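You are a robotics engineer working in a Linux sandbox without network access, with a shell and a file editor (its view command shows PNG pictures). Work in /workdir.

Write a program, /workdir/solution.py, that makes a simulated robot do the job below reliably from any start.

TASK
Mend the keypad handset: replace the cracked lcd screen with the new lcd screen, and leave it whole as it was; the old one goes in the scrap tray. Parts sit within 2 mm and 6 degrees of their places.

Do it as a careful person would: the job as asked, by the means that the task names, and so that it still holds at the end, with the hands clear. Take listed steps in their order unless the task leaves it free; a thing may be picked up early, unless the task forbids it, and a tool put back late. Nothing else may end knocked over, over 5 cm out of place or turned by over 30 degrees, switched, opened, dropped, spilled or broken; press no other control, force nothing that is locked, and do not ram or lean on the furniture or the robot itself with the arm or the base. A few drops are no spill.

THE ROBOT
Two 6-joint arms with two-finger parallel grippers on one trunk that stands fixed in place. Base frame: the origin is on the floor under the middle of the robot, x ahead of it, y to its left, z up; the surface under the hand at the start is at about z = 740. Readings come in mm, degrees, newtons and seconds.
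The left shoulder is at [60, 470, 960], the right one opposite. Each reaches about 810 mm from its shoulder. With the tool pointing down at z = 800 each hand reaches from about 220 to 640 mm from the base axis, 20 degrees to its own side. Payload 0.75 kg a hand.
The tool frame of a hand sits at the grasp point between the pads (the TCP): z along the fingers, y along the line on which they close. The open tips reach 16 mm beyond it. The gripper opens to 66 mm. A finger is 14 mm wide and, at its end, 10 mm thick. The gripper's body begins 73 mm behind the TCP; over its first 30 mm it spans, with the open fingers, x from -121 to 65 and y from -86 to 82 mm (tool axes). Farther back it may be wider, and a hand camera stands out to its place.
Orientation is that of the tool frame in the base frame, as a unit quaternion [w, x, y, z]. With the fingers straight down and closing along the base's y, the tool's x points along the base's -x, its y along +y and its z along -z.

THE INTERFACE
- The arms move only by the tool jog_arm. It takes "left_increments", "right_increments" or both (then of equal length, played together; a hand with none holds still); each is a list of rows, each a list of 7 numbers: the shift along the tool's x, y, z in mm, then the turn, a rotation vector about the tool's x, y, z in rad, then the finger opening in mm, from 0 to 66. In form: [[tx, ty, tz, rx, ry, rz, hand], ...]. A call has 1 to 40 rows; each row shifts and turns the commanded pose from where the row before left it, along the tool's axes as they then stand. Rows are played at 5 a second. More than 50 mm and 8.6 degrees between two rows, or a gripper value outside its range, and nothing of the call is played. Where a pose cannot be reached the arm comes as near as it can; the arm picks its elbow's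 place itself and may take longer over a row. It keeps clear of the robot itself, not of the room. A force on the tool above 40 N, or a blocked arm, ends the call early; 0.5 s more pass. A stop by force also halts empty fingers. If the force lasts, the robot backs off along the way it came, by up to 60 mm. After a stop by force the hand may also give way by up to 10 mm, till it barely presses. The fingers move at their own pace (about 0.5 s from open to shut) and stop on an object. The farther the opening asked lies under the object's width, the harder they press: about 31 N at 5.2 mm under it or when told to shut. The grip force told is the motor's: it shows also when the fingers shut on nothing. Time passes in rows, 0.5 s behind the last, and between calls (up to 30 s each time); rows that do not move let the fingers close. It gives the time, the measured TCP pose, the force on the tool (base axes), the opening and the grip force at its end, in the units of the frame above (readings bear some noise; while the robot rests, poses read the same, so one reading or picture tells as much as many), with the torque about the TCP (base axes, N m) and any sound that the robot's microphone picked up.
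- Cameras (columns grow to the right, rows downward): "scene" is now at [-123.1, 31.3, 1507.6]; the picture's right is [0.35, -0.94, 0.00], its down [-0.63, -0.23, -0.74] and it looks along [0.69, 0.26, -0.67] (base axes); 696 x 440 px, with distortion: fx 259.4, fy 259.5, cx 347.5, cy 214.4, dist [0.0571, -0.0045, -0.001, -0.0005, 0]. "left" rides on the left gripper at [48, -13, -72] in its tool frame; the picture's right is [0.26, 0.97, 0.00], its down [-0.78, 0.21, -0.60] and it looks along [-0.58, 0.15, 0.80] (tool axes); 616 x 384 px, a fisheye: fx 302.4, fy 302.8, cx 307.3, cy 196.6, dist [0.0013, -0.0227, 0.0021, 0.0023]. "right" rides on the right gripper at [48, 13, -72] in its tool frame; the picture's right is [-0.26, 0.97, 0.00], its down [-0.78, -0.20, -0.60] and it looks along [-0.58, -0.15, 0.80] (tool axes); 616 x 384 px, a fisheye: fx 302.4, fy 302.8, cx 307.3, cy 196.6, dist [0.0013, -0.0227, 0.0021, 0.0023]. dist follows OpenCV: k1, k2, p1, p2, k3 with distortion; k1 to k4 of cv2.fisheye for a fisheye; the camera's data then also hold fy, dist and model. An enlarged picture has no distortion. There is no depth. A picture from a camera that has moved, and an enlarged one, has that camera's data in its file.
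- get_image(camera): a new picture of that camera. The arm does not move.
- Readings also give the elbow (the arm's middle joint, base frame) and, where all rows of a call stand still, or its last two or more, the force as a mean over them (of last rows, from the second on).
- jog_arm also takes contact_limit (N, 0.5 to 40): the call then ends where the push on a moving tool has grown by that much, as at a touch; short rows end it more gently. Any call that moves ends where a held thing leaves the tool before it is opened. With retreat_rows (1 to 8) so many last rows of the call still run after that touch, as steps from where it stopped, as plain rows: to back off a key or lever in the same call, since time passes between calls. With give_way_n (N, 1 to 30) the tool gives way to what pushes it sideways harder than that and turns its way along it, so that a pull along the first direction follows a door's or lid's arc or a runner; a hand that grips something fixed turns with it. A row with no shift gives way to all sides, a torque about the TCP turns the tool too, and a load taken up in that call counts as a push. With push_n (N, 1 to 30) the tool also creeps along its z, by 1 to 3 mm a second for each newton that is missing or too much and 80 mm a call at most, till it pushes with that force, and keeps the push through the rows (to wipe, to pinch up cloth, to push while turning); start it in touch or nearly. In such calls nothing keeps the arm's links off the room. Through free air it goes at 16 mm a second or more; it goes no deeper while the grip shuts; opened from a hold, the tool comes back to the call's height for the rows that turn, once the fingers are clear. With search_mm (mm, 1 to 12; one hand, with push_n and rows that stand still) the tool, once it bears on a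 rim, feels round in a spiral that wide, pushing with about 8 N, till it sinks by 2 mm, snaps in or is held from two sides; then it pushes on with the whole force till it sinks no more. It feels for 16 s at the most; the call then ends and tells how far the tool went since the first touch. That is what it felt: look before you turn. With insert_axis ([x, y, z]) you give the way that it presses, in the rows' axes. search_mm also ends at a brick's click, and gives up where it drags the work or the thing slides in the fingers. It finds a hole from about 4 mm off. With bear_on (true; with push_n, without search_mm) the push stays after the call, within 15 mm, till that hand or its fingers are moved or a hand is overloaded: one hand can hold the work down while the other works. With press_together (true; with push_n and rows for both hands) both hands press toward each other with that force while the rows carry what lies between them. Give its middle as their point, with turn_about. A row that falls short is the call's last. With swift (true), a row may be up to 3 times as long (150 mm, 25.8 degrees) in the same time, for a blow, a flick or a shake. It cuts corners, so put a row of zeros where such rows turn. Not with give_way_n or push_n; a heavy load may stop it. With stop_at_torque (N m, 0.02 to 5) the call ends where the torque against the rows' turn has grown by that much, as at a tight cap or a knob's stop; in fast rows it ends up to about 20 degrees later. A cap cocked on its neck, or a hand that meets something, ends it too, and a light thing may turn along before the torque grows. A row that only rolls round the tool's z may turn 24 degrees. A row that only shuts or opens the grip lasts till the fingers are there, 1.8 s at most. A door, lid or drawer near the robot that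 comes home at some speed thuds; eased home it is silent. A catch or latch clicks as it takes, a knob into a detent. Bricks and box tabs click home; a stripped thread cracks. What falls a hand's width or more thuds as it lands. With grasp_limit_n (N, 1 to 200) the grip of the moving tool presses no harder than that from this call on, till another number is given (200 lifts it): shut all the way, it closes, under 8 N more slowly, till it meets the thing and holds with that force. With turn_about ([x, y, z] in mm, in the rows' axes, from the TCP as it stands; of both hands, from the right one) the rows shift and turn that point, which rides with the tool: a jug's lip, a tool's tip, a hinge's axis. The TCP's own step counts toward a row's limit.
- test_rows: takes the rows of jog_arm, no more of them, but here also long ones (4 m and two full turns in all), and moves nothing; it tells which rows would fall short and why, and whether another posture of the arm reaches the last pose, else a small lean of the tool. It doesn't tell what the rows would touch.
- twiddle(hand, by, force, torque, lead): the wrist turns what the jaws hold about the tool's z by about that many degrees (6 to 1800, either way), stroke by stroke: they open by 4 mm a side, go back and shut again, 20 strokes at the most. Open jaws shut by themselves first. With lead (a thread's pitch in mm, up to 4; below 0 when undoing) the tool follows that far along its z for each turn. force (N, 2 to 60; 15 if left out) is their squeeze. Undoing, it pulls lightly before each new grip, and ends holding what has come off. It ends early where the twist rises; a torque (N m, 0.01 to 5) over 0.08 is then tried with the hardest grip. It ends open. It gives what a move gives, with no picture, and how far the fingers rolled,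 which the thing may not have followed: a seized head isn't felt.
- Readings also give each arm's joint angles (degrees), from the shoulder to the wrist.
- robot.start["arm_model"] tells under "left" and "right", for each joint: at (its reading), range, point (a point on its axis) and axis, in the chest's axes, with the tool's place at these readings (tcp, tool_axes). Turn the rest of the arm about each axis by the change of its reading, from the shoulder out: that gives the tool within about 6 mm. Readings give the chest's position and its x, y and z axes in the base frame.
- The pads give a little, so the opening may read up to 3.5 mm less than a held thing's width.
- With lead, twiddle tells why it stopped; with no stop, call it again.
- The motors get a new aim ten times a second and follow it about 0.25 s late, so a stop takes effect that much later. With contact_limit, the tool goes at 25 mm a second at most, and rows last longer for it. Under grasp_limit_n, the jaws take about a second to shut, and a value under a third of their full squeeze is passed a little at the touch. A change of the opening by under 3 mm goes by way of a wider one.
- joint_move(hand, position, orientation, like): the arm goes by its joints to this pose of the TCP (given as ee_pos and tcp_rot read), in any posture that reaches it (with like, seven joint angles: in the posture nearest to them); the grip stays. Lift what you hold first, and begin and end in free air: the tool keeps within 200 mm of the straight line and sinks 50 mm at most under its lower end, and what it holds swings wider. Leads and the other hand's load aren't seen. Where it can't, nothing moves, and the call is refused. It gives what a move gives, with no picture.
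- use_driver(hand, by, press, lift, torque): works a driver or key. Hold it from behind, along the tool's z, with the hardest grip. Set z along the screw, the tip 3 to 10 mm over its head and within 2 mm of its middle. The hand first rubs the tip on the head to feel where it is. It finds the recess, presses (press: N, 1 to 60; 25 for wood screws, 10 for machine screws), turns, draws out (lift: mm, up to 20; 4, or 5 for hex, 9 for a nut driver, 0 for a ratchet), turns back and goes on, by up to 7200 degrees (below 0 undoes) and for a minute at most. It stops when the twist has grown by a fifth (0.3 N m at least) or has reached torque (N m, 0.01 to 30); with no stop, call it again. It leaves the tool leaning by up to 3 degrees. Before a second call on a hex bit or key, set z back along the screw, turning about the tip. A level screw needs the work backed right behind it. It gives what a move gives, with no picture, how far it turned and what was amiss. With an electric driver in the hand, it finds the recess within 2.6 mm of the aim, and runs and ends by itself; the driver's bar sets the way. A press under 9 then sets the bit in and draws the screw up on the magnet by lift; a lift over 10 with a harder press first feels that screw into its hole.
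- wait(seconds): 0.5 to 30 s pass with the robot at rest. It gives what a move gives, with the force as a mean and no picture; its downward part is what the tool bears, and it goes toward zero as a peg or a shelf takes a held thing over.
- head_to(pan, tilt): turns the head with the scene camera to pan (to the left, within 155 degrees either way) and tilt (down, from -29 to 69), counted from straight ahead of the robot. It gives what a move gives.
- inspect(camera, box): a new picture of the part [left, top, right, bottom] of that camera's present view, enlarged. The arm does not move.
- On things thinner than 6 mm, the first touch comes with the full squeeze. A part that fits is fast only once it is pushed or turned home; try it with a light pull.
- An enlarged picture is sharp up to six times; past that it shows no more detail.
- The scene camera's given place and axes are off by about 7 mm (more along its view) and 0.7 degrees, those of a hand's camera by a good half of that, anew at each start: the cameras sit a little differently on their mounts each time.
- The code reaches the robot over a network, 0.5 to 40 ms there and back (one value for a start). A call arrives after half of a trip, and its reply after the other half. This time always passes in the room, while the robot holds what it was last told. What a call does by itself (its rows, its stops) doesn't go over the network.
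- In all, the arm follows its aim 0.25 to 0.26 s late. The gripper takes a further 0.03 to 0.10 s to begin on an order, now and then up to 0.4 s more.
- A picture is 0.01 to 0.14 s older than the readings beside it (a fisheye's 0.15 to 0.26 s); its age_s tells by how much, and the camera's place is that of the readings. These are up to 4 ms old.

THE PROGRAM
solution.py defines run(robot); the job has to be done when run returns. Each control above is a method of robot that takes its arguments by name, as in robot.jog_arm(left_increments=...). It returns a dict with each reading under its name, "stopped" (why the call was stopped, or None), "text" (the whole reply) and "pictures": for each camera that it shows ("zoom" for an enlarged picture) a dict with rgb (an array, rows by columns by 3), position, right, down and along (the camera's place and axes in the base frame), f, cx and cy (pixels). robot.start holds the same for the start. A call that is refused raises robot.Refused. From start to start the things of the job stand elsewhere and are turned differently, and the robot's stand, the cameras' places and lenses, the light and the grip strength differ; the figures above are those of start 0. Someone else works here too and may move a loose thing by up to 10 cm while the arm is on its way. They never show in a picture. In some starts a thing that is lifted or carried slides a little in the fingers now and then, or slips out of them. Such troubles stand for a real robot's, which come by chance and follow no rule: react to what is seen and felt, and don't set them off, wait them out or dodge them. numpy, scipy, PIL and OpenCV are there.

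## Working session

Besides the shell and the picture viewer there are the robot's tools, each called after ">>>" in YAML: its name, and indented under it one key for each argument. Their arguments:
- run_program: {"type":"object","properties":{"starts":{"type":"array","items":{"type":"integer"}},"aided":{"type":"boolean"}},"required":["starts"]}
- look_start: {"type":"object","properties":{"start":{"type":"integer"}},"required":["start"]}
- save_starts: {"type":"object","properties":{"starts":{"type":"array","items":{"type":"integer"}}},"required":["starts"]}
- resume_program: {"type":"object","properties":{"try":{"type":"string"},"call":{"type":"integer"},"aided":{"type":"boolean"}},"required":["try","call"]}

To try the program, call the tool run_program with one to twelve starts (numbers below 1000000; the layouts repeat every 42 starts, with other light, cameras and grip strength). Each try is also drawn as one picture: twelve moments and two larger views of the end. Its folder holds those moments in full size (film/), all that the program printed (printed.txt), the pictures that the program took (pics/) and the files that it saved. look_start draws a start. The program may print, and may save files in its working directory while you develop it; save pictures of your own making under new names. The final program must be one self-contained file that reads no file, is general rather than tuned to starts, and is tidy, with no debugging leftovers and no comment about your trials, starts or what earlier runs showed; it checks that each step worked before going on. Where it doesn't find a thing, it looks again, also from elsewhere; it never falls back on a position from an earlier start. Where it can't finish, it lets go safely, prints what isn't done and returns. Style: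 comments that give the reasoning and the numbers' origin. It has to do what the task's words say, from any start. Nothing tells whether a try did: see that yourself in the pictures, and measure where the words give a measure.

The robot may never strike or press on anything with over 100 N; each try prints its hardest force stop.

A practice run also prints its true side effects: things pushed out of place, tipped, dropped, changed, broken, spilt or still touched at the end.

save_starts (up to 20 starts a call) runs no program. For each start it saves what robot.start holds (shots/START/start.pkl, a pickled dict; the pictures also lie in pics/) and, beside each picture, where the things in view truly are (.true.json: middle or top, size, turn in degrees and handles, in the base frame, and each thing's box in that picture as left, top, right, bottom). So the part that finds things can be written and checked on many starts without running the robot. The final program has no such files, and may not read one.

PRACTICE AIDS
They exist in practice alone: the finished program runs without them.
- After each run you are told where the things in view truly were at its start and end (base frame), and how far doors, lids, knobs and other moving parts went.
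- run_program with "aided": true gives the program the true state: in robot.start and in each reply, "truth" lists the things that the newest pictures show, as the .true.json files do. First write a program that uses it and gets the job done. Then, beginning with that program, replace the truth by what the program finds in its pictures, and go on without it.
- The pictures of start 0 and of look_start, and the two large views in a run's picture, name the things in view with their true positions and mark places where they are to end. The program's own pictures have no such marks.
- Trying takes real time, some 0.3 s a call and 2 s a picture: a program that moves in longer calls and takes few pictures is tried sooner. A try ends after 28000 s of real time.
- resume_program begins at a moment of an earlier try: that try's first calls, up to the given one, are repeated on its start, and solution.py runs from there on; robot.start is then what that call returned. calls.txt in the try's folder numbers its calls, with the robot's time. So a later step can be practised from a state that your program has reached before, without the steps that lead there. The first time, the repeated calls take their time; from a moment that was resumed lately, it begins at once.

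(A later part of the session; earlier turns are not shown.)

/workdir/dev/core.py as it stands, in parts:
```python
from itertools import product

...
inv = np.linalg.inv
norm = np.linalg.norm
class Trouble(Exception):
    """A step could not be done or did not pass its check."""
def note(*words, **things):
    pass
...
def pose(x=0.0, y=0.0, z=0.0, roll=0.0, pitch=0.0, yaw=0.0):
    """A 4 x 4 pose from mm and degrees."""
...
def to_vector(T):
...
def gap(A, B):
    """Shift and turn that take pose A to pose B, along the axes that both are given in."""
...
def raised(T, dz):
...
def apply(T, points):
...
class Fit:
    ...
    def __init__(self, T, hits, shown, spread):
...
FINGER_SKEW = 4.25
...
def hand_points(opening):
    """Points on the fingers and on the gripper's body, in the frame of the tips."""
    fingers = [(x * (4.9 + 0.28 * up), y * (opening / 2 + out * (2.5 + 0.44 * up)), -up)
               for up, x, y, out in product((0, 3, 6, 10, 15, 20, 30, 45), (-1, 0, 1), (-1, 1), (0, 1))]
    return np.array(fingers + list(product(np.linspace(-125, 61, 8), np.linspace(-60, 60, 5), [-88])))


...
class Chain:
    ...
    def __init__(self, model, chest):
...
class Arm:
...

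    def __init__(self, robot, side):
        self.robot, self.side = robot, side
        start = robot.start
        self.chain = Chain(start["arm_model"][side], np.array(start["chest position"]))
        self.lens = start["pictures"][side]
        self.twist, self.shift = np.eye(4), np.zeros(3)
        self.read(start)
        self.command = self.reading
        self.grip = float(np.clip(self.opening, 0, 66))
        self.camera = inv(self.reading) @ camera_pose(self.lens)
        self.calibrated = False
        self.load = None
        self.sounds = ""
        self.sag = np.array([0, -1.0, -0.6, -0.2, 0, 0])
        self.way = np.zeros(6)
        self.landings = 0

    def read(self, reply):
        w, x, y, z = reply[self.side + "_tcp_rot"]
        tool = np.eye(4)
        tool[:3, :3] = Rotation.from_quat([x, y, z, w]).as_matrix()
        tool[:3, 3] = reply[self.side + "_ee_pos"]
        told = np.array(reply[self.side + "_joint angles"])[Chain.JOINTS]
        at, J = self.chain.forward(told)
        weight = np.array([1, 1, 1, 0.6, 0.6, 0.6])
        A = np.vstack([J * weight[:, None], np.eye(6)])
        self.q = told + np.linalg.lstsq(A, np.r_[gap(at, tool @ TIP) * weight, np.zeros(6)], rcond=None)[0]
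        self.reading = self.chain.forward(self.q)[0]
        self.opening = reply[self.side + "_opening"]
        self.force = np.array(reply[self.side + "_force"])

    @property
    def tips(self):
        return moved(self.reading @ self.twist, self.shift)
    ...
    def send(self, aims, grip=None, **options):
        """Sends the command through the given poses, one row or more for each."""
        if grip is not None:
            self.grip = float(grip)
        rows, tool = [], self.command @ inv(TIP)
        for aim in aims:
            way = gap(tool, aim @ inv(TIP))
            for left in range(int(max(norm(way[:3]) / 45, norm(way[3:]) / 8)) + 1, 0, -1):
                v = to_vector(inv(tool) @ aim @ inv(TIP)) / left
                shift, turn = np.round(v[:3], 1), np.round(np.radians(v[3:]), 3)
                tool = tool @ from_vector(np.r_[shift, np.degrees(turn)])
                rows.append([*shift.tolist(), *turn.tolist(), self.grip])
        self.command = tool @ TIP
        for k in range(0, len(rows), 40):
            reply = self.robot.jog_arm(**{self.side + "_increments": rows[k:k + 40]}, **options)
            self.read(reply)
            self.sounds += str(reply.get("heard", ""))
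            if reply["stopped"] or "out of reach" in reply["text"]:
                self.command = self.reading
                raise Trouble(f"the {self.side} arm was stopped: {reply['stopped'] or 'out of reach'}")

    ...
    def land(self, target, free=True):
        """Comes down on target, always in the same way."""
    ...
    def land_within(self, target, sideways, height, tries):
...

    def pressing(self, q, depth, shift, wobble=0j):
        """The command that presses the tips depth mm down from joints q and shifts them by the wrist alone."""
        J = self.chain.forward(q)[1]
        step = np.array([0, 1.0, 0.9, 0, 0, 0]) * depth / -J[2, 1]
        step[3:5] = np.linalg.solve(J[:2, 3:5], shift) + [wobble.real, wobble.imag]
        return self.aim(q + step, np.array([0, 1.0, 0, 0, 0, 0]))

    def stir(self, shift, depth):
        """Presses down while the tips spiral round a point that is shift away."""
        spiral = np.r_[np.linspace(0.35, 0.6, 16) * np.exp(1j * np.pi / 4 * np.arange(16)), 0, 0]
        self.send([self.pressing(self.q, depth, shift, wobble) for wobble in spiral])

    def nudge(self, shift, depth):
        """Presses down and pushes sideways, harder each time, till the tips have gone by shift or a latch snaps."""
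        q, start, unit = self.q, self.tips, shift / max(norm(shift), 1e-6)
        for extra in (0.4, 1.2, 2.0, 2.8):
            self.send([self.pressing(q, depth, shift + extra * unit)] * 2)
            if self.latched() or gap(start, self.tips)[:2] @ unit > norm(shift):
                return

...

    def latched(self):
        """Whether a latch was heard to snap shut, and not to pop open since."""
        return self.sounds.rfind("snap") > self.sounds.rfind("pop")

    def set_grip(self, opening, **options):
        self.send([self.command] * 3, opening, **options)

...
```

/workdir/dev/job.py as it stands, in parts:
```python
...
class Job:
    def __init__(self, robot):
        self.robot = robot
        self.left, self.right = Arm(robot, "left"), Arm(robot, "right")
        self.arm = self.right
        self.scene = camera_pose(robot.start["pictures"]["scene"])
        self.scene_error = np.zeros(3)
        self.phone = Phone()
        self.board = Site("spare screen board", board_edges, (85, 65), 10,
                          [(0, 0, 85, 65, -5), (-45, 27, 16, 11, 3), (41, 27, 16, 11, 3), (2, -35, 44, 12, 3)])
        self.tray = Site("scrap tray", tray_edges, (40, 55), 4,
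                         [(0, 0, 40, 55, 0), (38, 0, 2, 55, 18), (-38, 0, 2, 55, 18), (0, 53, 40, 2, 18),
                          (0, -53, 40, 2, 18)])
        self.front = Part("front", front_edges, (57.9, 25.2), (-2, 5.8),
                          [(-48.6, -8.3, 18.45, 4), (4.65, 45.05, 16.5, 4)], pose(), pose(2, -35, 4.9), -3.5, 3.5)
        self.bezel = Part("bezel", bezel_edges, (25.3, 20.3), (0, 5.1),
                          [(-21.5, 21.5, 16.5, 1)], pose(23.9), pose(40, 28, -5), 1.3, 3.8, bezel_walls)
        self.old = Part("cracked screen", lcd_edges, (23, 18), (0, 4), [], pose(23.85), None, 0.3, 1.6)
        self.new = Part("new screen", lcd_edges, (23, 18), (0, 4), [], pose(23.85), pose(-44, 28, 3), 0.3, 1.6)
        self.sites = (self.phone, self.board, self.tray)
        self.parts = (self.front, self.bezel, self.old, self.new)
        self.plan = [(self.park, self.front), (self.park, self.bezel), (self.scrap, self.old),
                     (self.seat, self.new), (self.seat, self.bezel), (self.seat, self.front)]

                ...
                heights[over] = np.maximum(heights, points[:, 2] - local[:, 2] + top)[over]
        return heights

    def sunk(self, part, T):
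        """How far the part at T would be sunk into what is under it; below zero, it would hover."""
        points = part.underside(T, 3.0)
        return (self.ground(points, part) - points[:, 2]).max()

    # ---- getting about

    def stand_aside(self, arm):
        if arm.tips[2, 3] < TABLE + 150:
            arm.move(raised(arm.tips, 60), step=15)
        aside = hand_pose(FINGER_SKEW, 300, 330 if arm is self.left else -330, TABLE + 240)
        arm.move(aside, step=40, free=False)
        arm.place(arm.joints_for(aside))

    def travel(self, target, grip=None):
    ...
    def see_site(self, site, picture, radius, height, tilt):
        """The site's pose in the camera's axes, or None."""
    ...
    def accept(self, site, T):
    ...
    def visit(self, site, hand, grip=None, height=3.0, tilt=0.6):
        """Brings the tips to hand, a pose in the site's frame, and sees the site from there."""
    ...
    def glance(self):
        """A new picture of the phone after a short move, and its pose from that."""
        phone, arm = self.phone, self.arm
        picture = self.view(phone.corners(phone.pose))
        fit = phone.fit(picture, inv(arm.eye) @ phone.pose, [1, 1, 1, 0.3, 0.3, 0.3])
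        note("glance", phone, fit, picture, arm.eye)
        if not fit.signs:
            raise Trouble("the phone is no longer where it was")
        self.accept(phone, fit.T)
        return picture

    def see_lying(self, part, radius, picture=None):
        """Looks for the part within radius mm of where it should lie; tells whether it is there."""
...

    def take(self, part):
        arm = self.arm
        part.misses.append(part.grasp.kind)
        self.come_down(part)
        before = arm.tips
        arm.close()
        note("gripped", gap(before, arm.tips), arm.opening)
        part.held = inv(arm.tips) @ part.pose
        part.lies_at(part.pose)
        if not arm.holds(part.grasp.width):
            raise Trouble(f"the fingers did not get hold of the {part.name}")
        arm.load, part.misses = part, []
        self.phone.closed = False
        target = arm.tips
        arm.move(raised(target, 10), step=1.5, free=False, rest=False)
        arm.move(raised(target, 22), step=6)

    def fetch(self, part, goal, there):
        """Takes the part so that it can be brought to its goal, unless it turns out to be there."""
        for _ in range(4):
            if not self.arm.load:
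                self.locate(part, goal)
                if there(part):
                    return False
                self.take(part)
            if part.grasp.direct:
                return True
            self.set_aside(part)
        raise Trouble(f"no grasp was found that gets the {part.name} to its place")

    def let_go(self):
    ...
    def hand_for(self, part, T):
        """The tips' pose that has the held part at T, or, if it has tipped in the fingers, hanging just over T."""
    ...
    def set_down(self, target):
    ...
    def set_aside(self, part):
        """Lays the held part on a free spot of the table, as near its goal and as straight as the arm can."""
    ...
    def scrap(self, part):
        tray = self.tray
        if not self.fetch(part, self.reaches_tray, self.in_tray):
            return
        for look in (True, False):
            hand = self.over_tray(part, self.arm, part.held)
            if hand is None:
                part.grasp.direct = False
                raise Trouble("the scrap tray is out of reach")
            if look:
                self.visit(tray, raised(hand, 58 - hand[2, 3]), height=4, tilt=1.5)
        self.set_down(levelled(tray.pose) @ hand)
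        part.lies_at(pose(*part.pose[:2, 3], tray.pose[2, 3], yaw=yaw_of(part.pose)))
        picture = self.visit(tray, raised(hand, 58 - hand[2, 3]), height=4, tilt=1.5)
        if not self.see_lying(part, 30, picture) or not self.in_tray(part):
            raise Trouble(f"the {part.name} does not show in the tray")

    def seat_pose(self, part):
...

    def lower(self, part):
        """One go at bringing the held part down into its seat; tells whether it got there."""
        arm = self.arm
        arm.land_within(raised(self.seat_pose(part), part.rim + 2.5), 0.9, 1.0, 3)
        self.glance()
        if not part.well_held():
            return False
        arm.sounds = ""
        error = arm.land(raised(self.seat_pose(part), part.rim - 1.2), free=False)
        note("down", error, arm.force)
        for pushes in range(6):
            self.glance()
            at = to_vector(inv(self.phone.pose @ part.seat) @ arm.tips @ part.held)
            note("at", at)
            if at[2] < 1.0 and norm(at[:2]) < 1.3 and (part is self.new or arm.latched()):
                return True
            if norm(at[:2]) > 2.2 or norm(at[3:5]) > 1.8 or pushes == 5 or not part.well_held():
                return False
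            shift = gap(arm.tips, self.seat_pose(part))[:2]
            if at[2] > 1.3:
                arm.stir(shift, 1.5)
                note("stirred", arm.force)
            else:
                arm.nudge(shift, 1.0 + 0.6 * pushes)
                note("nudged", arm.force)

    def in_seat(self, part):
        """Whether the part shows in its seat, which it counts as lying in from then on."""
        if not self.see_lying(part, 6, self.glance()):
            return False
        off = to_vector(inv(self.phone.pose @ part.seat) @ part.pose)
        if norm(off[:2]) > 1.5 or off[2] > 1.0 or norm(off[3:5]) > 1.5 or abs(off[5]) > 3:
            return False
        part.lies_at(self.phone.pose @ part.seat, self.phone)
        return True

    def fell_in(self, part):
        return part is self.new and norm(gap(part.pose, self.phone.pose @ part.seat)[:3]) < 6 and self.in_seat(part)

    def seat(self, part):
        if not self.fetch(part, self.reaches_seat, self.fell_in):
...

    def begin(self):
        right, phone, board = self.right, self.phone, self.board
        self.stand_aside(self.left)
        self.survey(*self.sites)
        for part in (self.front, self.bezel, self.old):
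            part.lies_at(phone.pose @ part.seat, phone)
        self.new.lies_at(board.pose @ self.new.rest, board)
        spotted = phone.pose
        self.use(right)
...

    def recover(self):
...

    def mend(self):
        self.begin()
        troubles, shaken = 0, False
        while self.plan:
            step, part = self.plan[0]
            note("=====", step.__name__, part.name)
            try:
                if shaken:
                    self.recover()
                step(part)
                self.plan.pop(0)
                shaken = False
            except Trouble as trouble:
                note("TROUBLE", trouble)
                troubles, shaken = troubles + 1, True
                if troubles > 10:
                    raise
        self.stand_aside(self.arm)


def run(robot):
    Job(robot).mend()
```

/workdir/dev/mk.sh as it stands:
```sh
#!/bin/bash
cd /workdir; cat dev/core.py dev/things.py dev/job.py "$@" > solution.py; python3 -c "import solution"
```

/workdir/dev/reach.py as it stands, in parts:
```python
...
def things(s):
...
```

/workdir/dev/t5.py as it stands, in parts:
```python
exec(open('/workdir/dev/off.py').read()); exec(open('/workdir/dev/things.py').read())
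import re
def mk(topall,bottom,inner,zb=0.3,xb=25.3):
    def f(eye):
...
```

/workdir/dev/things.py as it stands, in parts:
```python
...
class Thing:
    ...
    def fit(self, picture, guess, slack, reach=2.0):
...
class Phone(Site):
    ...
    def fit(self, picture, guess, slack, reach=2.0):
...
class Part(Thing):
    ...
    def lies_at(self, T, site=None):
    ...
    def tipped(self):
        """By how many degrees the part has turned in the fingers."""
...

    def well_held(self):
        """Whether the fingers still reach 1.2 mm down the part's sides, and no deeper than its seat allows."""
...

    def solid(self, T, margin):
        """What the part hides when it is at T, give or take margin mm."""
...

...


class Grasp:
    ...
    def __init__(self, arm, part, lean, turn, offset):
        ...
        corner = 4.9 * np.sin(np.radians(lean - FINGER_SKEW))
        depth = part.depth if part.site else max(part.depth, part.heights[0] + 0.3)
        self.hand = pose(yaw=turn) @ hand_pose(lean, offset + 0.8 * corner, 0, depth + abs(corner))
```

View /tmp/m.png

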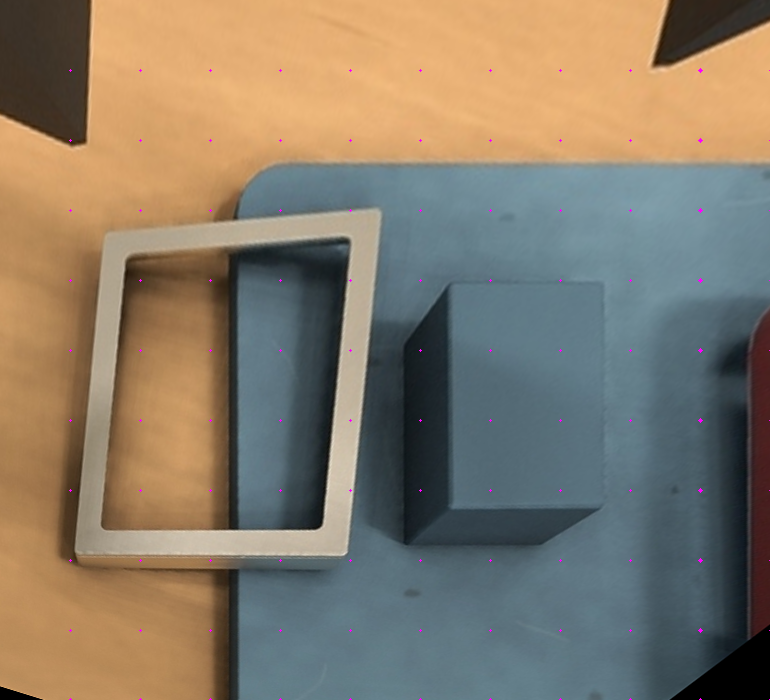

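```bash
cd /workdir; python3 - <<'EOF'
s=open('dev/core.py').read()
s=s.replace('''    fingers = [(x * (4.9 + 0.28 * up), y * (opening / 2 + out * (2.5 + 0.44 * up)), -up)
               for up, x, y, out in product((0, 3, 6, 10, 15, 20, 30, 45), (-1, 0, 1), (-1, 1), (0, 1))]''',
'''    fingers = [(x * (7 + 0.2 * up), y * (opening / 2 + out * (10 + 0.2 * up)), -up)
               for up, x, y, out in product((0, 5, 10, 20, 30, 45), (-1, 0, 1), (-1, 1), (0, 0.33, 0.67, 1))]''')
s=s.replace('''    def __init__(self, robot, side):
        self.robot, self.side = robot, side
''','''    def __init__(self, robot, side, sounds):
        self.robot, self.side, self.sounds = robot, side, sounds
''').replace('''        self.sounds = ""
''','').replace('''            self.sounds += str(reply.get("heard", ""))
''','').replace('''        self.force = np.array(reply[self.side + "_force"])
''','''        self.force = np.array(reply[self.side + "_force"])
        self.heard = re.findall("snap|pop", str(reply.get("heard", "")))
        self.sounds += self.heard
''').replace("from itertools","import re\nfrom itertools")
a=s.index('    def latched(self):'); b=s.index('    def set_grip')
s=s[:a]+s[b:]
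s=s.replace("if self.latched() or gap(start",'if "snap" in self.heard or gap(start')
s=s.replace("def pressing(self, q, depth, shift, wobble=0j):","def pressing(self, q, depth, shift, way=1.0, wobble=0j):").replace("np.array([0, 1.0, 0, 0, 0, 0]))","np.array([0, way, 0, 0, 0, 0]))").replace("self.pressing(self.q, depth, shift, wobble)","self.pressing(self.q, depth, shift, 0.75, wobble)")
open('dev/core.py','w').write(s)

s=open('dev/things.py').read()
a=s.index('    def well_held(self):'); b=s.index('    def solid(self')
s=s[:a]+'''    def tip_height(self):
        """The height of the fingertips' lowest corner in the held part's frame."""
        return apply(inv(self.held) @ pose(pitch=FINGER_SKEW), [(-4.9, 0, 0), (4.9, 0, 0)])[:, 2].min()

    def well_held(self):
        return self.tip_height() < self.heights[1] - 0.8 and self.tipped() < 8

'''+s[b:]
s=s.replace("part.heights[0] + 0.3)","part.heights[0] + 0.7)")
open('dev/things.py','w').write(s)

s=open('dev/job.py').read()
s=s.replace('''        self.left, self.right = Arm(robot, "left"), Arm(robot, "right")
''','''        self.sounds = []
        self.left, self.right = Arm(robot, "left", self.sounds), Arm(robot, "right", self.sounds)
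''')
s=s.replace("pose(2, -35, 4.9)","pose(2, -37, 4.9)").replace("-5), 1.3, 3.8","-5), 1.6, 3.8").replace("0.3, 1.6)","0.6, 1.6)")
s=s.replace('''        self.plan = [(self.park''','''        self.stack = [self.new, self.bezel, self.front]
        self.plan = [(self.park''')
s=s.replace('''    # ---- getting about
''','''    def latches(self):
        """How many parts are latched, by the snaps and pops heard since the phone lay open."""
        count = 0
        for sound in self.sounds:
            count = count + 1 if sound == "snap" else max(count - 1, 0)
        return count

    def fast(self, part):
        """The screen has no latch, the bezel has the first and the front the second."""
        return self.latches() >= self.stack.index(part)

    # ---- getting about
''')
s=s.replace('''        if not fit.signs:
            raise Trouble("the phone is no longer where it was")
        self.accept(phone, fit.T)
''','''        T = fit.T if fit.signs else self.see_site(phone, picture, 20, 3.0, 0.6)
        if T is None:
            raise Trouble("the phone is no longer where it was")
        self.accept(phone, T)
''')
s=s.replace('''    def take(self, part):
''','''    def grip(self, part):
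''').replace('''        self.phone.closed = False
        target = arm.tips
''','''        self.phone.closed = False

    def lift(self):
        arm, target = self.arm, self.arm.tips
''').replace('''                self.take(part)
''','''                self.grip(part)
                self.lift()
''')
s=s.replace('''        tray = self.tray
        if not self.fetch(part, self.reaches_tray''','''        tray = self.tray
        self.sounds.clear()
        if not self.fetch(part, self.reaches_tray''')
a=s.index('    def lower(self, part):'); b=s.index('    def begin(self):')
s=s[:a]+'''    def lower(self, part):
        """Brings the held part down till it has just entered its seat, or bears lightly on the seat's rim."""
        arm = self.arm
        arm.land_within(raised(self.seat_pose(part), part.rim + 2.5), 0.9, 1.0, 3)
        self.glance()
        if part.well_held():
            error = arm.land(raised(self.seat_pose(part), part.rim - 1.2), free=False)
            note("down", error, arm.force)

    def press_home(self, part):
        """Works the held part into its seat; tells whether it has got as far as this grasp can take it."""
        arm = self.arm
        for pushes in range(6):
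            self.glance()
            if part is self.front and not self.fast(self.bezel):
                self.undo(part, "the bezel has come loose under the front")
            at = to_vector(inv(self.phone.pose @ part.seat) @ arm.tips @ part.held)
            note("at", at, part.tip_height().round(1))
            off = norm(at[:2])
            if at[2] < 1.0 and off < 1.3 and self.fast(part):
                return True
            tips_bear = part.depth > 0 and at[2] + part.tip_height() < 1.3
            if tips_bear and off < 0.7 and (self.fast(part) or pushes > 2):
                return True
            if off > 2.5 or norm(at[3:5]) > 1.8 or pushes == 5 or not part.well_held():
                return False
            shift = gap(arm.tips, self.seat_pose(part))[:2]
            if at[2] > 1.3 and off < 0.8:
                arm.stir(shift, 1.5)
                note("stirred", arm.force)
            else:
                arm.nudge(shift, 1.0 + 0.6 * pushes)
                note("nudged", arm.force)

    def in_seat(self, part):
        """Whether the part shows in its seat, which it counts as lying in from then on."""
        if norm(gap(part.pose, self.phone.pose @ part.seat)[:3]) > 8 or not self.see_lying(part, 6, self.glance()):
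            return False
        off = to_vector(inv(self.phone.pose @ part.seat) @ part.pose)
        seated = norm(off[:2]) < 1.5 and off[2] < 0.9 and norm(off[3:5]) < 1.5 and abs(off[5]) < 3
        part.lies_at(*((self.phone.pose @ part.seat, self.phone) if seated else (part.pose, None)))
        return seated

    def undo(self, part, why):
        """Plans to lay the part down again and to see to the one under it first."""
        under = self.stack[:self.stack.index(part)][-1:]
        self.plan[:0] = [(self.park, part)] + [(self.seat, other) for other in under]
        raise Trouble(why)

    def seat(self, part):
        phone = self.phone
        carried = self.fetch(part, self.reaches_seat, self.in_seat)
        if carried:
            self.visit(phone, raised(part.seat, 24) @ inv(part.held))
            if part.well_held():
                self.arm.land(raised(self.seat_pose(part), part.rim + 6))
        elif self.fast(part):
            return
        else:
            self.grip(part)
        for attempt in range(8):
            if not part.well_held():
                self.set_down(self.hand_for(part, raised(phone.pose @ part.seat, part.rim)))
                raise Trouble(f"the {part.name} has slid in the fingers")
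            if carried or attempt:
                self.lower(part)
            if self.press_home(part):
                break
        else:
            self.undo(part, f"the {part.name} does not go into its seat")
        self.let_go()
        phone.closed = part is self.front
        if not self.in_seat(part) or not self.fast(part):
            raise Trouble(f"the {part.name} is not fast in its seat")

'''+s[b:]
a=s.index('    def mend(self):')
s=s[:a]+'''    def mend(self):
        self.begin()
        troubles, shaken = 0, False
        while self.plan:
            step, part = self.plan[0]
            note("=====", step.__name__, part.name)
            try:
                if shaken:
                    self.recover()
                step(part)
                self.plan.pop(0)
                shaken = False
            except Trouble as trouble:
                note("TROUBLE", trouble)
                troubles, shaken = troubles + 1, True
                if troubles > 15:
                    raise

    def withdraw(self):
        """Lays down what is still held and takes the hand away."""
        if self.arm.load:
            self.recover()
        if self.arm.load:
            self.set_aside(self.arm.load)
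        self.stand_aside(self.arm)


def run(robot):
    job = Job(robot)
    for stage in (job.mend, job.withdraw):
        try:
            stage()
        except (Trouble, robot.Refused) as trouble:
            print(f"Stopped, because {trouble}.")
    for step, part in job.plan:
        print(f"Not done: {step.__name__} the {part.name}.")
'''
open('dev/job.py','w').write(s)
EOF
dev/mk.sh dev/hook.py
```

```text
(no output)
```

>>> run_program:
  starts: [0,1,2,6,8,13,14,15]
  aided: true

```text
start 0: the program ran to its end; ended at 515 s after 268 calls; force stops 0; side effects: none; picture: runs/034_start0/film.png
truly, at the start (base frame, mm): new lcd screen middle [358.0, -122.0, 755.0], turned -104.0 degrees; keypad middle [387.0, 0.0, 774.0], turned -90.0 degrees; phone front middle [415.0, 0.0, 772.0], turned -90.0 degrees; cracked lcd screen middle [439.0, 0.0, 772.0], turned -90.0 degrees; scrap top [416.0, 205.0, 744.0], turned -59.0 degrees; spare screen board middle [394.0, -160.0, 750.0], turned -104.0 degrees; scrap tray middle [416.0, 205.0, 751.0], turned -59.0 degrees; phone holder middle [415.0, 0.0, 753.0], turned -90.0 degrees; keypad phone leaflet middle [668.0, 77.0, 873.0], turned -74.0 degrees; replacement screen middle [355.0, -483.0, 754.0], turned -90.0 degrees
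truly, at the end (base frame, mm): new lcd screen middle [439.0, 0.0, 772.0], turned -90.0 degrees; keypad phone middle [415.0, 0.0, 767.0], turned -90.0 degrees; keypad middle [387.0, 0.0, 774.0], turned -90.0 degrees; screen bezel middle [439.0, 0.0, 773.0], turned -90.0 degrees; phone front middle [415.0, 0.0, 772.0], turned -90.0 degrees; cracked lcd screen middle [418.0, 203.0, 746.0], turned -126.0 degrees; scrap top [416.0, 205.0, 744.0], turned -59.0 degrees; replacement screen middle [355.0, -483.0, 754.0], turned -90.0 degrees; scrap tray middle [416.0, 205.0, 751.0], turned -59.0 degrees; spare screen board middle [394.0, -160.0, 750.0], turned -104.0 degrees; purple phone middle [355.0, -575.0, 757.0], turned -90.0 degrees; pressure plate middle [515.0, -483.0, 757.0], turned -90.0 degrees; phone board middle [435.0, -575.0, 746.0], turned -90.0 degrees; folded blue t-shirt middle [455.0, 596.0, 769.0], turned -89.0 degrees; folded blue t-shirt middle [461.0, 588.0, 749.0], turned -91.0 degrees; foam pad middle [515.0, -575.0, 755.0], turned -90.0 degrees
calls 268 downs 5 stirs 6 lands 21 ['168   TROUBLE the bezel has slid in the fingers', '204   TROUBLE the bezel has slid in the fingers']

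start 1: the program ran to its end; ended at 1145 s after 651 calls; force stops 0; side effects: none; picture: runs/034_start1/film.png
truly, at the start (base frame, mm): new lcd screen middle [429.0, -179.0, 755.0], turned -99.0 degrees; keypad middle [437.0, -50.0, 774.0], turned -90.0 degrees; phone front middle [465.0, -50.0, 772.0], turned -90.0 degrees; cracked lcd screen middle [489.0, -50.0, 772.0], turned -90.0 degrees; scrap top [496.0, 109.0, 744.0], turned -61.0 degrees; spare screen board middle [468.0, -214.0, 750.0], turned -99.0 degrees; phone holder middle [465.0, -50.0, 753.0], turned -90.0 degrees; scrap tray middle [496.0, 109.0, 751.0], turned -61.0 degrees; replacement screen middle [405.0, -533.0, 754.0], turned -90.0 degrees
truly, at the end (base frame, mm): new lcd screen middle [487.0, -52.0, 772.0], turned -89.0 degrees; keypad phone middle [463.0, -52.0, 767.0], turned -89.0 degrees; keypad middle [435.0, -53.0, 774.0], turned -89.0 degrees; screen bezel middle [487.0, -52.0, 773.0], turned -89.0 degrees; phone front middle [463.0, -52.0, 772.0], turned -88.0 degrees; cracked lcd screen middle [492.0, 103.0, 746.0], turned -33.0 degrees; scrap top [494.0, 108.0, 744.0], turned -61.0 degrees; spare screen board middle [468.0, -214.0, 750.0], turned -99.0 degrees; replacement screen middle [405.0, -533.0, 754.0], turned -90.0 degrees; folded blue t-shirt middle [505.0, 546.0, 769.0], turned -89.0 degrees; folded blue t-shirt middle [511.0, 538.0, 749.0], turned -91.0 degrees; scrap tray middle [494.0, 108.0, 751.0], turned -61.0 degrees; purple phone middle [405.0, -625.0, 757.0], turned -90.0 degrees; phone holder middle [463.0, -52.0, 753.0], turned -89.0 degrees; pressure plate middle [565.0, -533.0, 757.0], turned -90.0 degrees; phone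 board middle [485.0, -625.0, 746.0], turned -90.0 degrees
calls 651 downs 16 stirs 23 lands 56 ['168   TROUBLE the bezel is not fast in its seat', '202   TROUBLE the bezel is not fast in its seat', '250   TROUBLE the bezel has come loose under the front', '327   TROUBLE the bezel has come loose under the front', '407   TROUBLE the bezel has come loose under the front', '531   TROUBLE the bezel has slid in the fingers', '574   TROUBLE the bezel is not fast in its seat']

start 2: the program ran to its end; ended at 417 s after 231 calls; force stops 0; side effects: none; picture: runs/034_start2/film.png
truly, at the start (base frame, mm): new lcd screen middle [298.0, -186.0, 755.0], turned -107.0 degrees; keypad phone middle [365.0, -50.0, 767.0], turned -90.0 degrees; keypad middle [337.0, -50.0, 774.0], turned -90.0 degrees; screen bezel middle [389.0, -50.0, 773.0], turned -90.0 degrees; phone front middle [365.0, -50.0, 772.0], turned -90.0 degrees; cracked lcd screen middle [389.0, -50.0, 772.0], turned -90.0 degrees; scrap top [403.0, 137.0, 744.0], turned -127.0 degrees; spare screen board middle [332.0, -225.0, 750.0], turned -107.0 degrees; scrap tray middle [403.0, 137.0, 751.0], turned -127.0 degrees; phone holder middle [365.0, -50.0, 753.0], turned -90.0 degrees; keypad phone leaflet middle [700.0, -173.0, 873.0], turned -73.0 degrees; pressure plate middle [465.0, -533.0, 757.0], turned -90.0 degrees; replacement screen middle [305.0, -533.0, 754.0], turned -90.0 degrees; phone board middle [385.0, -625.0, 746.0], turned -90.0 degrees; foam pad middle [465.0, -625.0, 755.0], turned -90.0 degrees; purple phone middle [305.0, -625.0, 757.0], turned -90.0 degrees
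truly, at the end (base frame, mm): new lcd screen middle [389.0, -50.0, 772.0], turned -90.0 degrees; keypad phone middle [365.0, -50.0, 767.0], turned -90.0 degrees; keypad middle [337.0, -50.0, 774.0], turned -90.0 degrees; screen bezel middle [389.0, -50.0, 773.0], turned -90.0 degrees; phone front middle [365.0, -50.0, 772.0], turned -90.0 degrees; cracked lcd screen middle [400.0, 136.0, 746.0], turned -27.0 degrees; scrap top [403.0, 137.0, 744.0], turned -127.0 degrees; spare screen board middle [332.0, -225.0, 750.0], turned -107.0 degrees; replacement screen middle [305.0, -533.0, 754.0], turned -90.0 degrees; folded blue t-shirt middle [405.0, 546.0, 769.0], turned -89.0 degrees; scrap tray middle [403.0, 137.0, 751.0], turned -127.0 degrees; folded blue t-shirt middle [411.0, 538.0, 749.0], turned -91.0 degrees; pressure plate middle [465.0, -533.0, 757.0], turned -90.0 degrees; phone holder middle [365.0, -50.0, 753.0], turned -90.0 degrees; purple phone middle [305.0, -625.0, 757.0], turned -90.0 degrees; phone board middle [385.0, -625.0, 746.0], turned -90.0 degrees
calls 231 downs 4 stirs 3 lands 17 ['150   TROUBLE the bezel is not fast in its seat']

start 6: the program ran to its end; ended at 567 s after 290 calls; force stops 0; side effects: none; picture: runs/034_start6/film.png
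truly, at the start (base frame, mm): new lcd screen middle [321.0, -147.0, 755.0], turned -76.0 degrees; keypad middle [337.0, 0.0, 774.0], turned -90.0 degrees; phone front middle [365.0, 0.0, 772.0], turned -90.0 degrees; cracked lcd screen middle [389.0, 0.0, 772.0], turned -90.0 degrees; scrap top [323.0, 161.0, 744.0], turned -68.0 degrees; spare screen board middle [371.0, -163.0, 750.0], turned -76.0 degrees; phone holder middle [365.0, 0.0, 753.0], turned -90.0 degrees; keypad phone leaflet middle [635.0, -46.0, 873.0], turned -86.0 degrees; scrap tray middle [323.0, 161.0, 751.0], turned -68.0 degrees; replacement screen middle [305.0, -483.0, 754.0], turned -90.0 degrees
truly, at the end (base frame, mm): new lcd screen middle [389.0, 0.0, 772.0], turned -90.0 degrees; keypad phone middle [365.0, 0.0, 767.0], turned -90.0 degrees; keypad middle [337.0, 0.0, 774.0], turned -90.0 degrees; screen bezel middle [389.0, 0.0, 773.0], turned -90.0 degrees; phone front middle [365.0, 0.0, 772.0], turned -90.0 degrees; cracked lcd screen middle [316.0, 160.0, 746.0], turned -143.0 degrees; scrap top [319.0, 158.0, 744.0], turned -68.0 degrees; replacement screen middle [305.0, -483.0, 754.0], turned -90.0 degrees; scrap tray middle [319.0, 158.0, 751.0], turned -68.0 degrees; spare screen board middle [371.0, -163.0, 750.0], turned -76.0 degrees; pressure plate middle [465.0, -483.0, 757.0], turned -90.0 degrees; purple phone middle [305.0, -575.0, 757.0], turned -90.0 degrees; folded blue t-shirt middle [405.0, 596.0, 769.0], turned -89.0 degrees; phone board middle [385.0, -575.0, 746.0], turned -90.0 degrees; folded blue t-shirt middle [411.0, 588.0, 749.0], turned -91.0 degrees; foam pad middle [465.0, -575.0, 755.0], turned -90.0 degrees
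calls 290 downs 4 stirs 2 lands 23 ['54   TROUBLE the right arm was stopped: stopped in row 8 (right hand): the held thing left', '139   TROUBLE the new screen is not fast in its seat', '198   TROUBLE the right arm was stopped: stopped in row 7 (right hand): the held thing lef', '221   TROUBLE the right arm was stopped: stopped in row 12 (right hand): the held thing le']

start 8: the program ran to its end; ended at 411 s after 209 calls; force stops 0; side effects: none; picture: runs/034_start8/film.png
truly, at the start (base frame, mm): new lcd screen middle [472.0, -186.0, 755.0], turned -84.0 degrees; keypad phone middle [465.0, -50.0, 767.0], turned -90.0 degrees; keypad middle [437.0, -50.0, 774.0], turned -90.0 degrees; phone front middle [465.0, -50.0, 772.0], turned -90.0 degrees; cracked lcd screen middle [489.0, -50.0, 772.0], turned -90.0 degrees; scrap top [480.0, 140.0, 744.0], turned -66.0 degrees; scrap tray middle [480.0, 140.0, 751.0], turned -66.0 degrees; phone holder middle [465.0, -50.0, 753.0], turned -90.0 degrees; spare screen board middle [519.0, -209.0, 750.0], turned -84.0 degrees; replacement screen middle [405.0, -533.0, 754.0], turned -90.0 degrees
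truly, at the end (base frame, mm): new lcd screen middle [489.0, -50.0, 772.0], turned -90.0 degrees; keypad phone middle [465.0, -50.0, 767.0], turned -90.0 degrees; keypad middle [437.0, -50.0, 774.0], turned -90.0 degrees; screen bezel middle [489.0, -50.0, 773.0], turned -90.0 degrees; phone front middle [465.0, -50.0, 772.0], turned -90.0 degrees; cracked lcd screen middle [478.0, 138.0, 746.0], turned -40.0 degrees; scrap top [480.0, 140.0, 744.0], turned -66.0 degrees; replacement screen middle [405.0, -533.0, 754.0], turned -90.0 degrees; spare screen board middle [519.0, -209.0, 750.0], turned -84.0 degrees; scrap tray middle [480.0, 140.0, 751.0], turned -66.0 degrees; folded blue t-shirt middle [505.0, 546.0, 769.0], turned -89.0 degrees; folded blue t-shirt middle [511.0, 538.0, 749.0], turned -91.0 degrees; purple phone middle [405.0, -625.0, 757.0], turned -90.0 degrees; phone holder middle [465.0, -50.0, 753.0], turned -90.0 degrees; pressure plate middle [565.0, -533.0, 757.0], turned -90.0 degrees; phone board middle [485.0, -625.0, 746.0], turned -90.0 degrees
calls 209 downs 3 stirs 1 lands 19 []

start 13: the program ran to its end; ended at 417 s after 213 calls; force stops 0; side effects: none; picture: runs/034_start13/film.png
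truly, at the start (base frame, mm): new lcd screen middle [420.0, -256.0, 755.0], turned -105.0 degrees; keypad middle [437.0, -100.0, 774.0], turned -90.0 degrees; phone front middle [465.0, -100.0, 772.0], turned -90.0 degrees; cracked lcd screen middle [489.0, -100.0, 772.0], turned -90.0 degrees; scrap top [475.0, 108.0, 744.0], turned -68.0 degrees; scrap tray middle [475.0, 108.0, 751.0], turned -68.0 degrees; phone holder middle [465.0, -100.0, 753.0], turned -90.0 degrees; spare screen board middle [456.0, -294.0, 750.0], turned -105.0 degrees
truly, at the end (base frame, mm): new lcd screen middle [489.0, -100.0, 772.0], turned -90.0 degrees; keypad phone middle [465.0, -100.0, 767.0], turned -90.0 degrees; keypad middle [437.0, -100.0, 774.0], turned -90.0 degrees; screen bezel middle [489.0, -100.0, 773.0], turned -90.0 degrees; phone front middle [465.0, -100.0, 772.0], turned -90.0 degrees; cracked lcd screen middle [474.0, 105.0, 746.0], turned -40.0 degrees; scrap top [475.0, 108.0, 744.0], turned -68.0 degrees; spare screen board middle [455.0, -294.0, 750.0], turned -105.0 degrees; folded blue t-shirt middle [505.0, 496.0, 769.0], turned -89.0 degrees; folded blue t-shirt middle [511.0, 488.0, 749.0], turned -91.0 degrees; replacement screen middle [405.0, -583.0, 754.0], turned -90.0 degrees; phone holder middle [465.0, -100.0, 753.0], turned -90.0 degrees; scrap tray middle [475.0, 108.0, 751.0], turned -68.0 degrees; purple phone middle [405.0, -675.0, 757.0], turned -90.0 degrees; pressure plate middle [565.0, -583.0, 757.0], turned -90.0 degrees
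calls 213 downs 4 stirs 2 lands 20 ['135   TROUBLE the right arm was stopped: stopped in row 7 (right hand): the held thing lef']

start 14: the program ran to its end; ended at 434 s after 212 calls; force stops 0; side effects: none; picture: runs/034_start14/film.png
truly, at the start (base frame, mm): new lcd screen middle [329.0, -144.0, 755.0], turned -75.0 degrees; keypad middle [387.0, 0.0, 774.0], turned -90.0 degrees; phone front middle [415.0, 0.0, 772.0], turned -90.0 degrees; cracked lcd screen middle [439.0, 0.0, 772.0], turned -90.0 degrees; scrap top [397.0, 145.0, 744.0], turned -63.0 degrees; spare screen board middle [379.0, -160.0, 750.0], turned -75.0 degrees; scrap tray middle [397.0, 145.0, 751.0], turned -63.0 degrees; phone holder middle [415.0, 0.0, 753.0], turned -90.0 degrees; replacement screen middle [355.0, -483.0, 754.0], turned -90.0 degrees
truly, at the end (base frame, mm): new lcd screen middle [439.0, 0.0, 772.0], turned -90.0 degrees; keypad phone middle [415.0, 0.0, 767.0], turned -90.0 degrees; keypad middle [387.0, 0.0, 774.0], turned -90.0 degrees; screen bezel middle [439.0, 0.0, 773.0], turned -90.0 degrees; phone front middle [415.0, 0.0, 772.0], turned -90.0 degrees; cracked lcd screen middle [399.0, 142.0, 746.0], turned -133.0 degrees; scrap top [397.0, 145.0, 744.0], turned -63.0 degrees; replacement screen middle [355.0, -483.0, 754.0], turned -90.0 degrees; spare screen board middle [379.0, -160.0, 750.0], turned -75.0 degrees; scrap tray middle [397.0, 145.0, 751.0], turned -63.0 degrees; purple phone middle [355.0, -575.0, 757.0], turned -90.0 degrees; pressure plate middle [515.0, -483.0, 757.0], turned -90.0 degrees; phone board middle [435.0, -575.0, 746.0], turned -90.0 degrees; folded blue t-shirt middle [455.0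, 596.0, 769.0], turned -89.0 degrees; folded blue t-shirt middle [461.0, 588.0, 749.0], turned -91.0 degrees; foam pad middle [515.0, -575.0, 755.0], turned -90.0 degrees
calls 212 downs 3 stirs 2 lands 18 []

start 15: the program ran to its end; ended at 553 s after 316 calls; force stops 0; side effects: none; picture: runs/034_start15/film.png
truly, at the start (base frame, mm): new lcd screen middle [311.0, -229.0, 755.0], turned -92.0 degrees; keypad phone middle [365.0, -50.0, 767.0], turned -90.0 degrees; keypad middle [337.0, -50.0, 774.0], turned -90.0 degrees; screen bezel middle [389.0, -50.0, 773.0], turned -90.0 degrees; phone front middle [365.0, -50.0, 772.0], turned -90.0 degrees; cracked lcd screen middle [389.0, -50.0, 772.0], turned -90.0 degrees; scrap top [356.0, 127.0, 744.0], turned -119.0 degrees; scrap tray middle [356.0, 127.0, 751.0], turned -119.0 degrees; spare screen board middle [355.0, -259.0, 750.0], turned -92.0 degrees; phone holder middle [365.0, -50.0, 753.0], turned -90.0 degrees; pressure plate middle [465.0, -533.0, 757.0], turned -90.0 degrees; replacement screen middle [305.0, -533.0, 754.0], turned -90.0 degrees; keypad phone leaflet middle [729.0, -103.0, 873.0], turned -101.0 degrees; phone board middle [385.0, -625.0, 746.0], turned -90.0 degrees; foam pad middle [465.0, -625.0, 755.0], turned -90.0 degrees; purple phone middle [305.0, -625.0, 757.0], turned -90.0 degrees
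truly, at the end (base frame, mm): new lcd screen middle [389.0, -50.0, 772.0], turned -90.0 degrees; keypad phone middle [365.0, -50.0, 767.0], turned -90.0 degrees; keypad middle [337.0, -50.0, 774.0], turned -90.0 degrees; screen bezel middle [389.0, -50.0, 773.0], turned -90.0 degrees; phone front middle [365.0, -50.0, 772.0], turned -90.0 degrees; cracked lcd screen middle [346.0, 124.0, 746.0], turned -25.0 degrees; scrap top [353.0, 128.0, 744.0], turned -119.0 degrees; spare screen board middle [355.0, -259.0, 750.0], turned -92.0 degrees; folded blue t-shirt middle [405.0, 546.0, 769.0], turned -89.0 degrees; replacement screen middle [305.0, -533.0, 754.0], turned -90.0 degrees; scrap tray middle [353.0, 128.0, 751.0], turned -119.0 degrees; folded blue t-shirt middle [411.0, 538.0, 749.0], turned -91.0 degrees; pressure plate middle [465.0, -533.0, 757.0], turned -90.0 degrees; phone holder middle [365.0, -50.0, 753.0], turned -90.0 degrees; purple phone middle [305.0, -625.0, 757.0], turned -90.0 degrees; phone board middle [385.0, -625.0, 746.0], turned -90.0 degrees
calls 316 downs 10 stirs 13 lands 27 ['249   TROUBLE the bezel is not fast in its seat']
```

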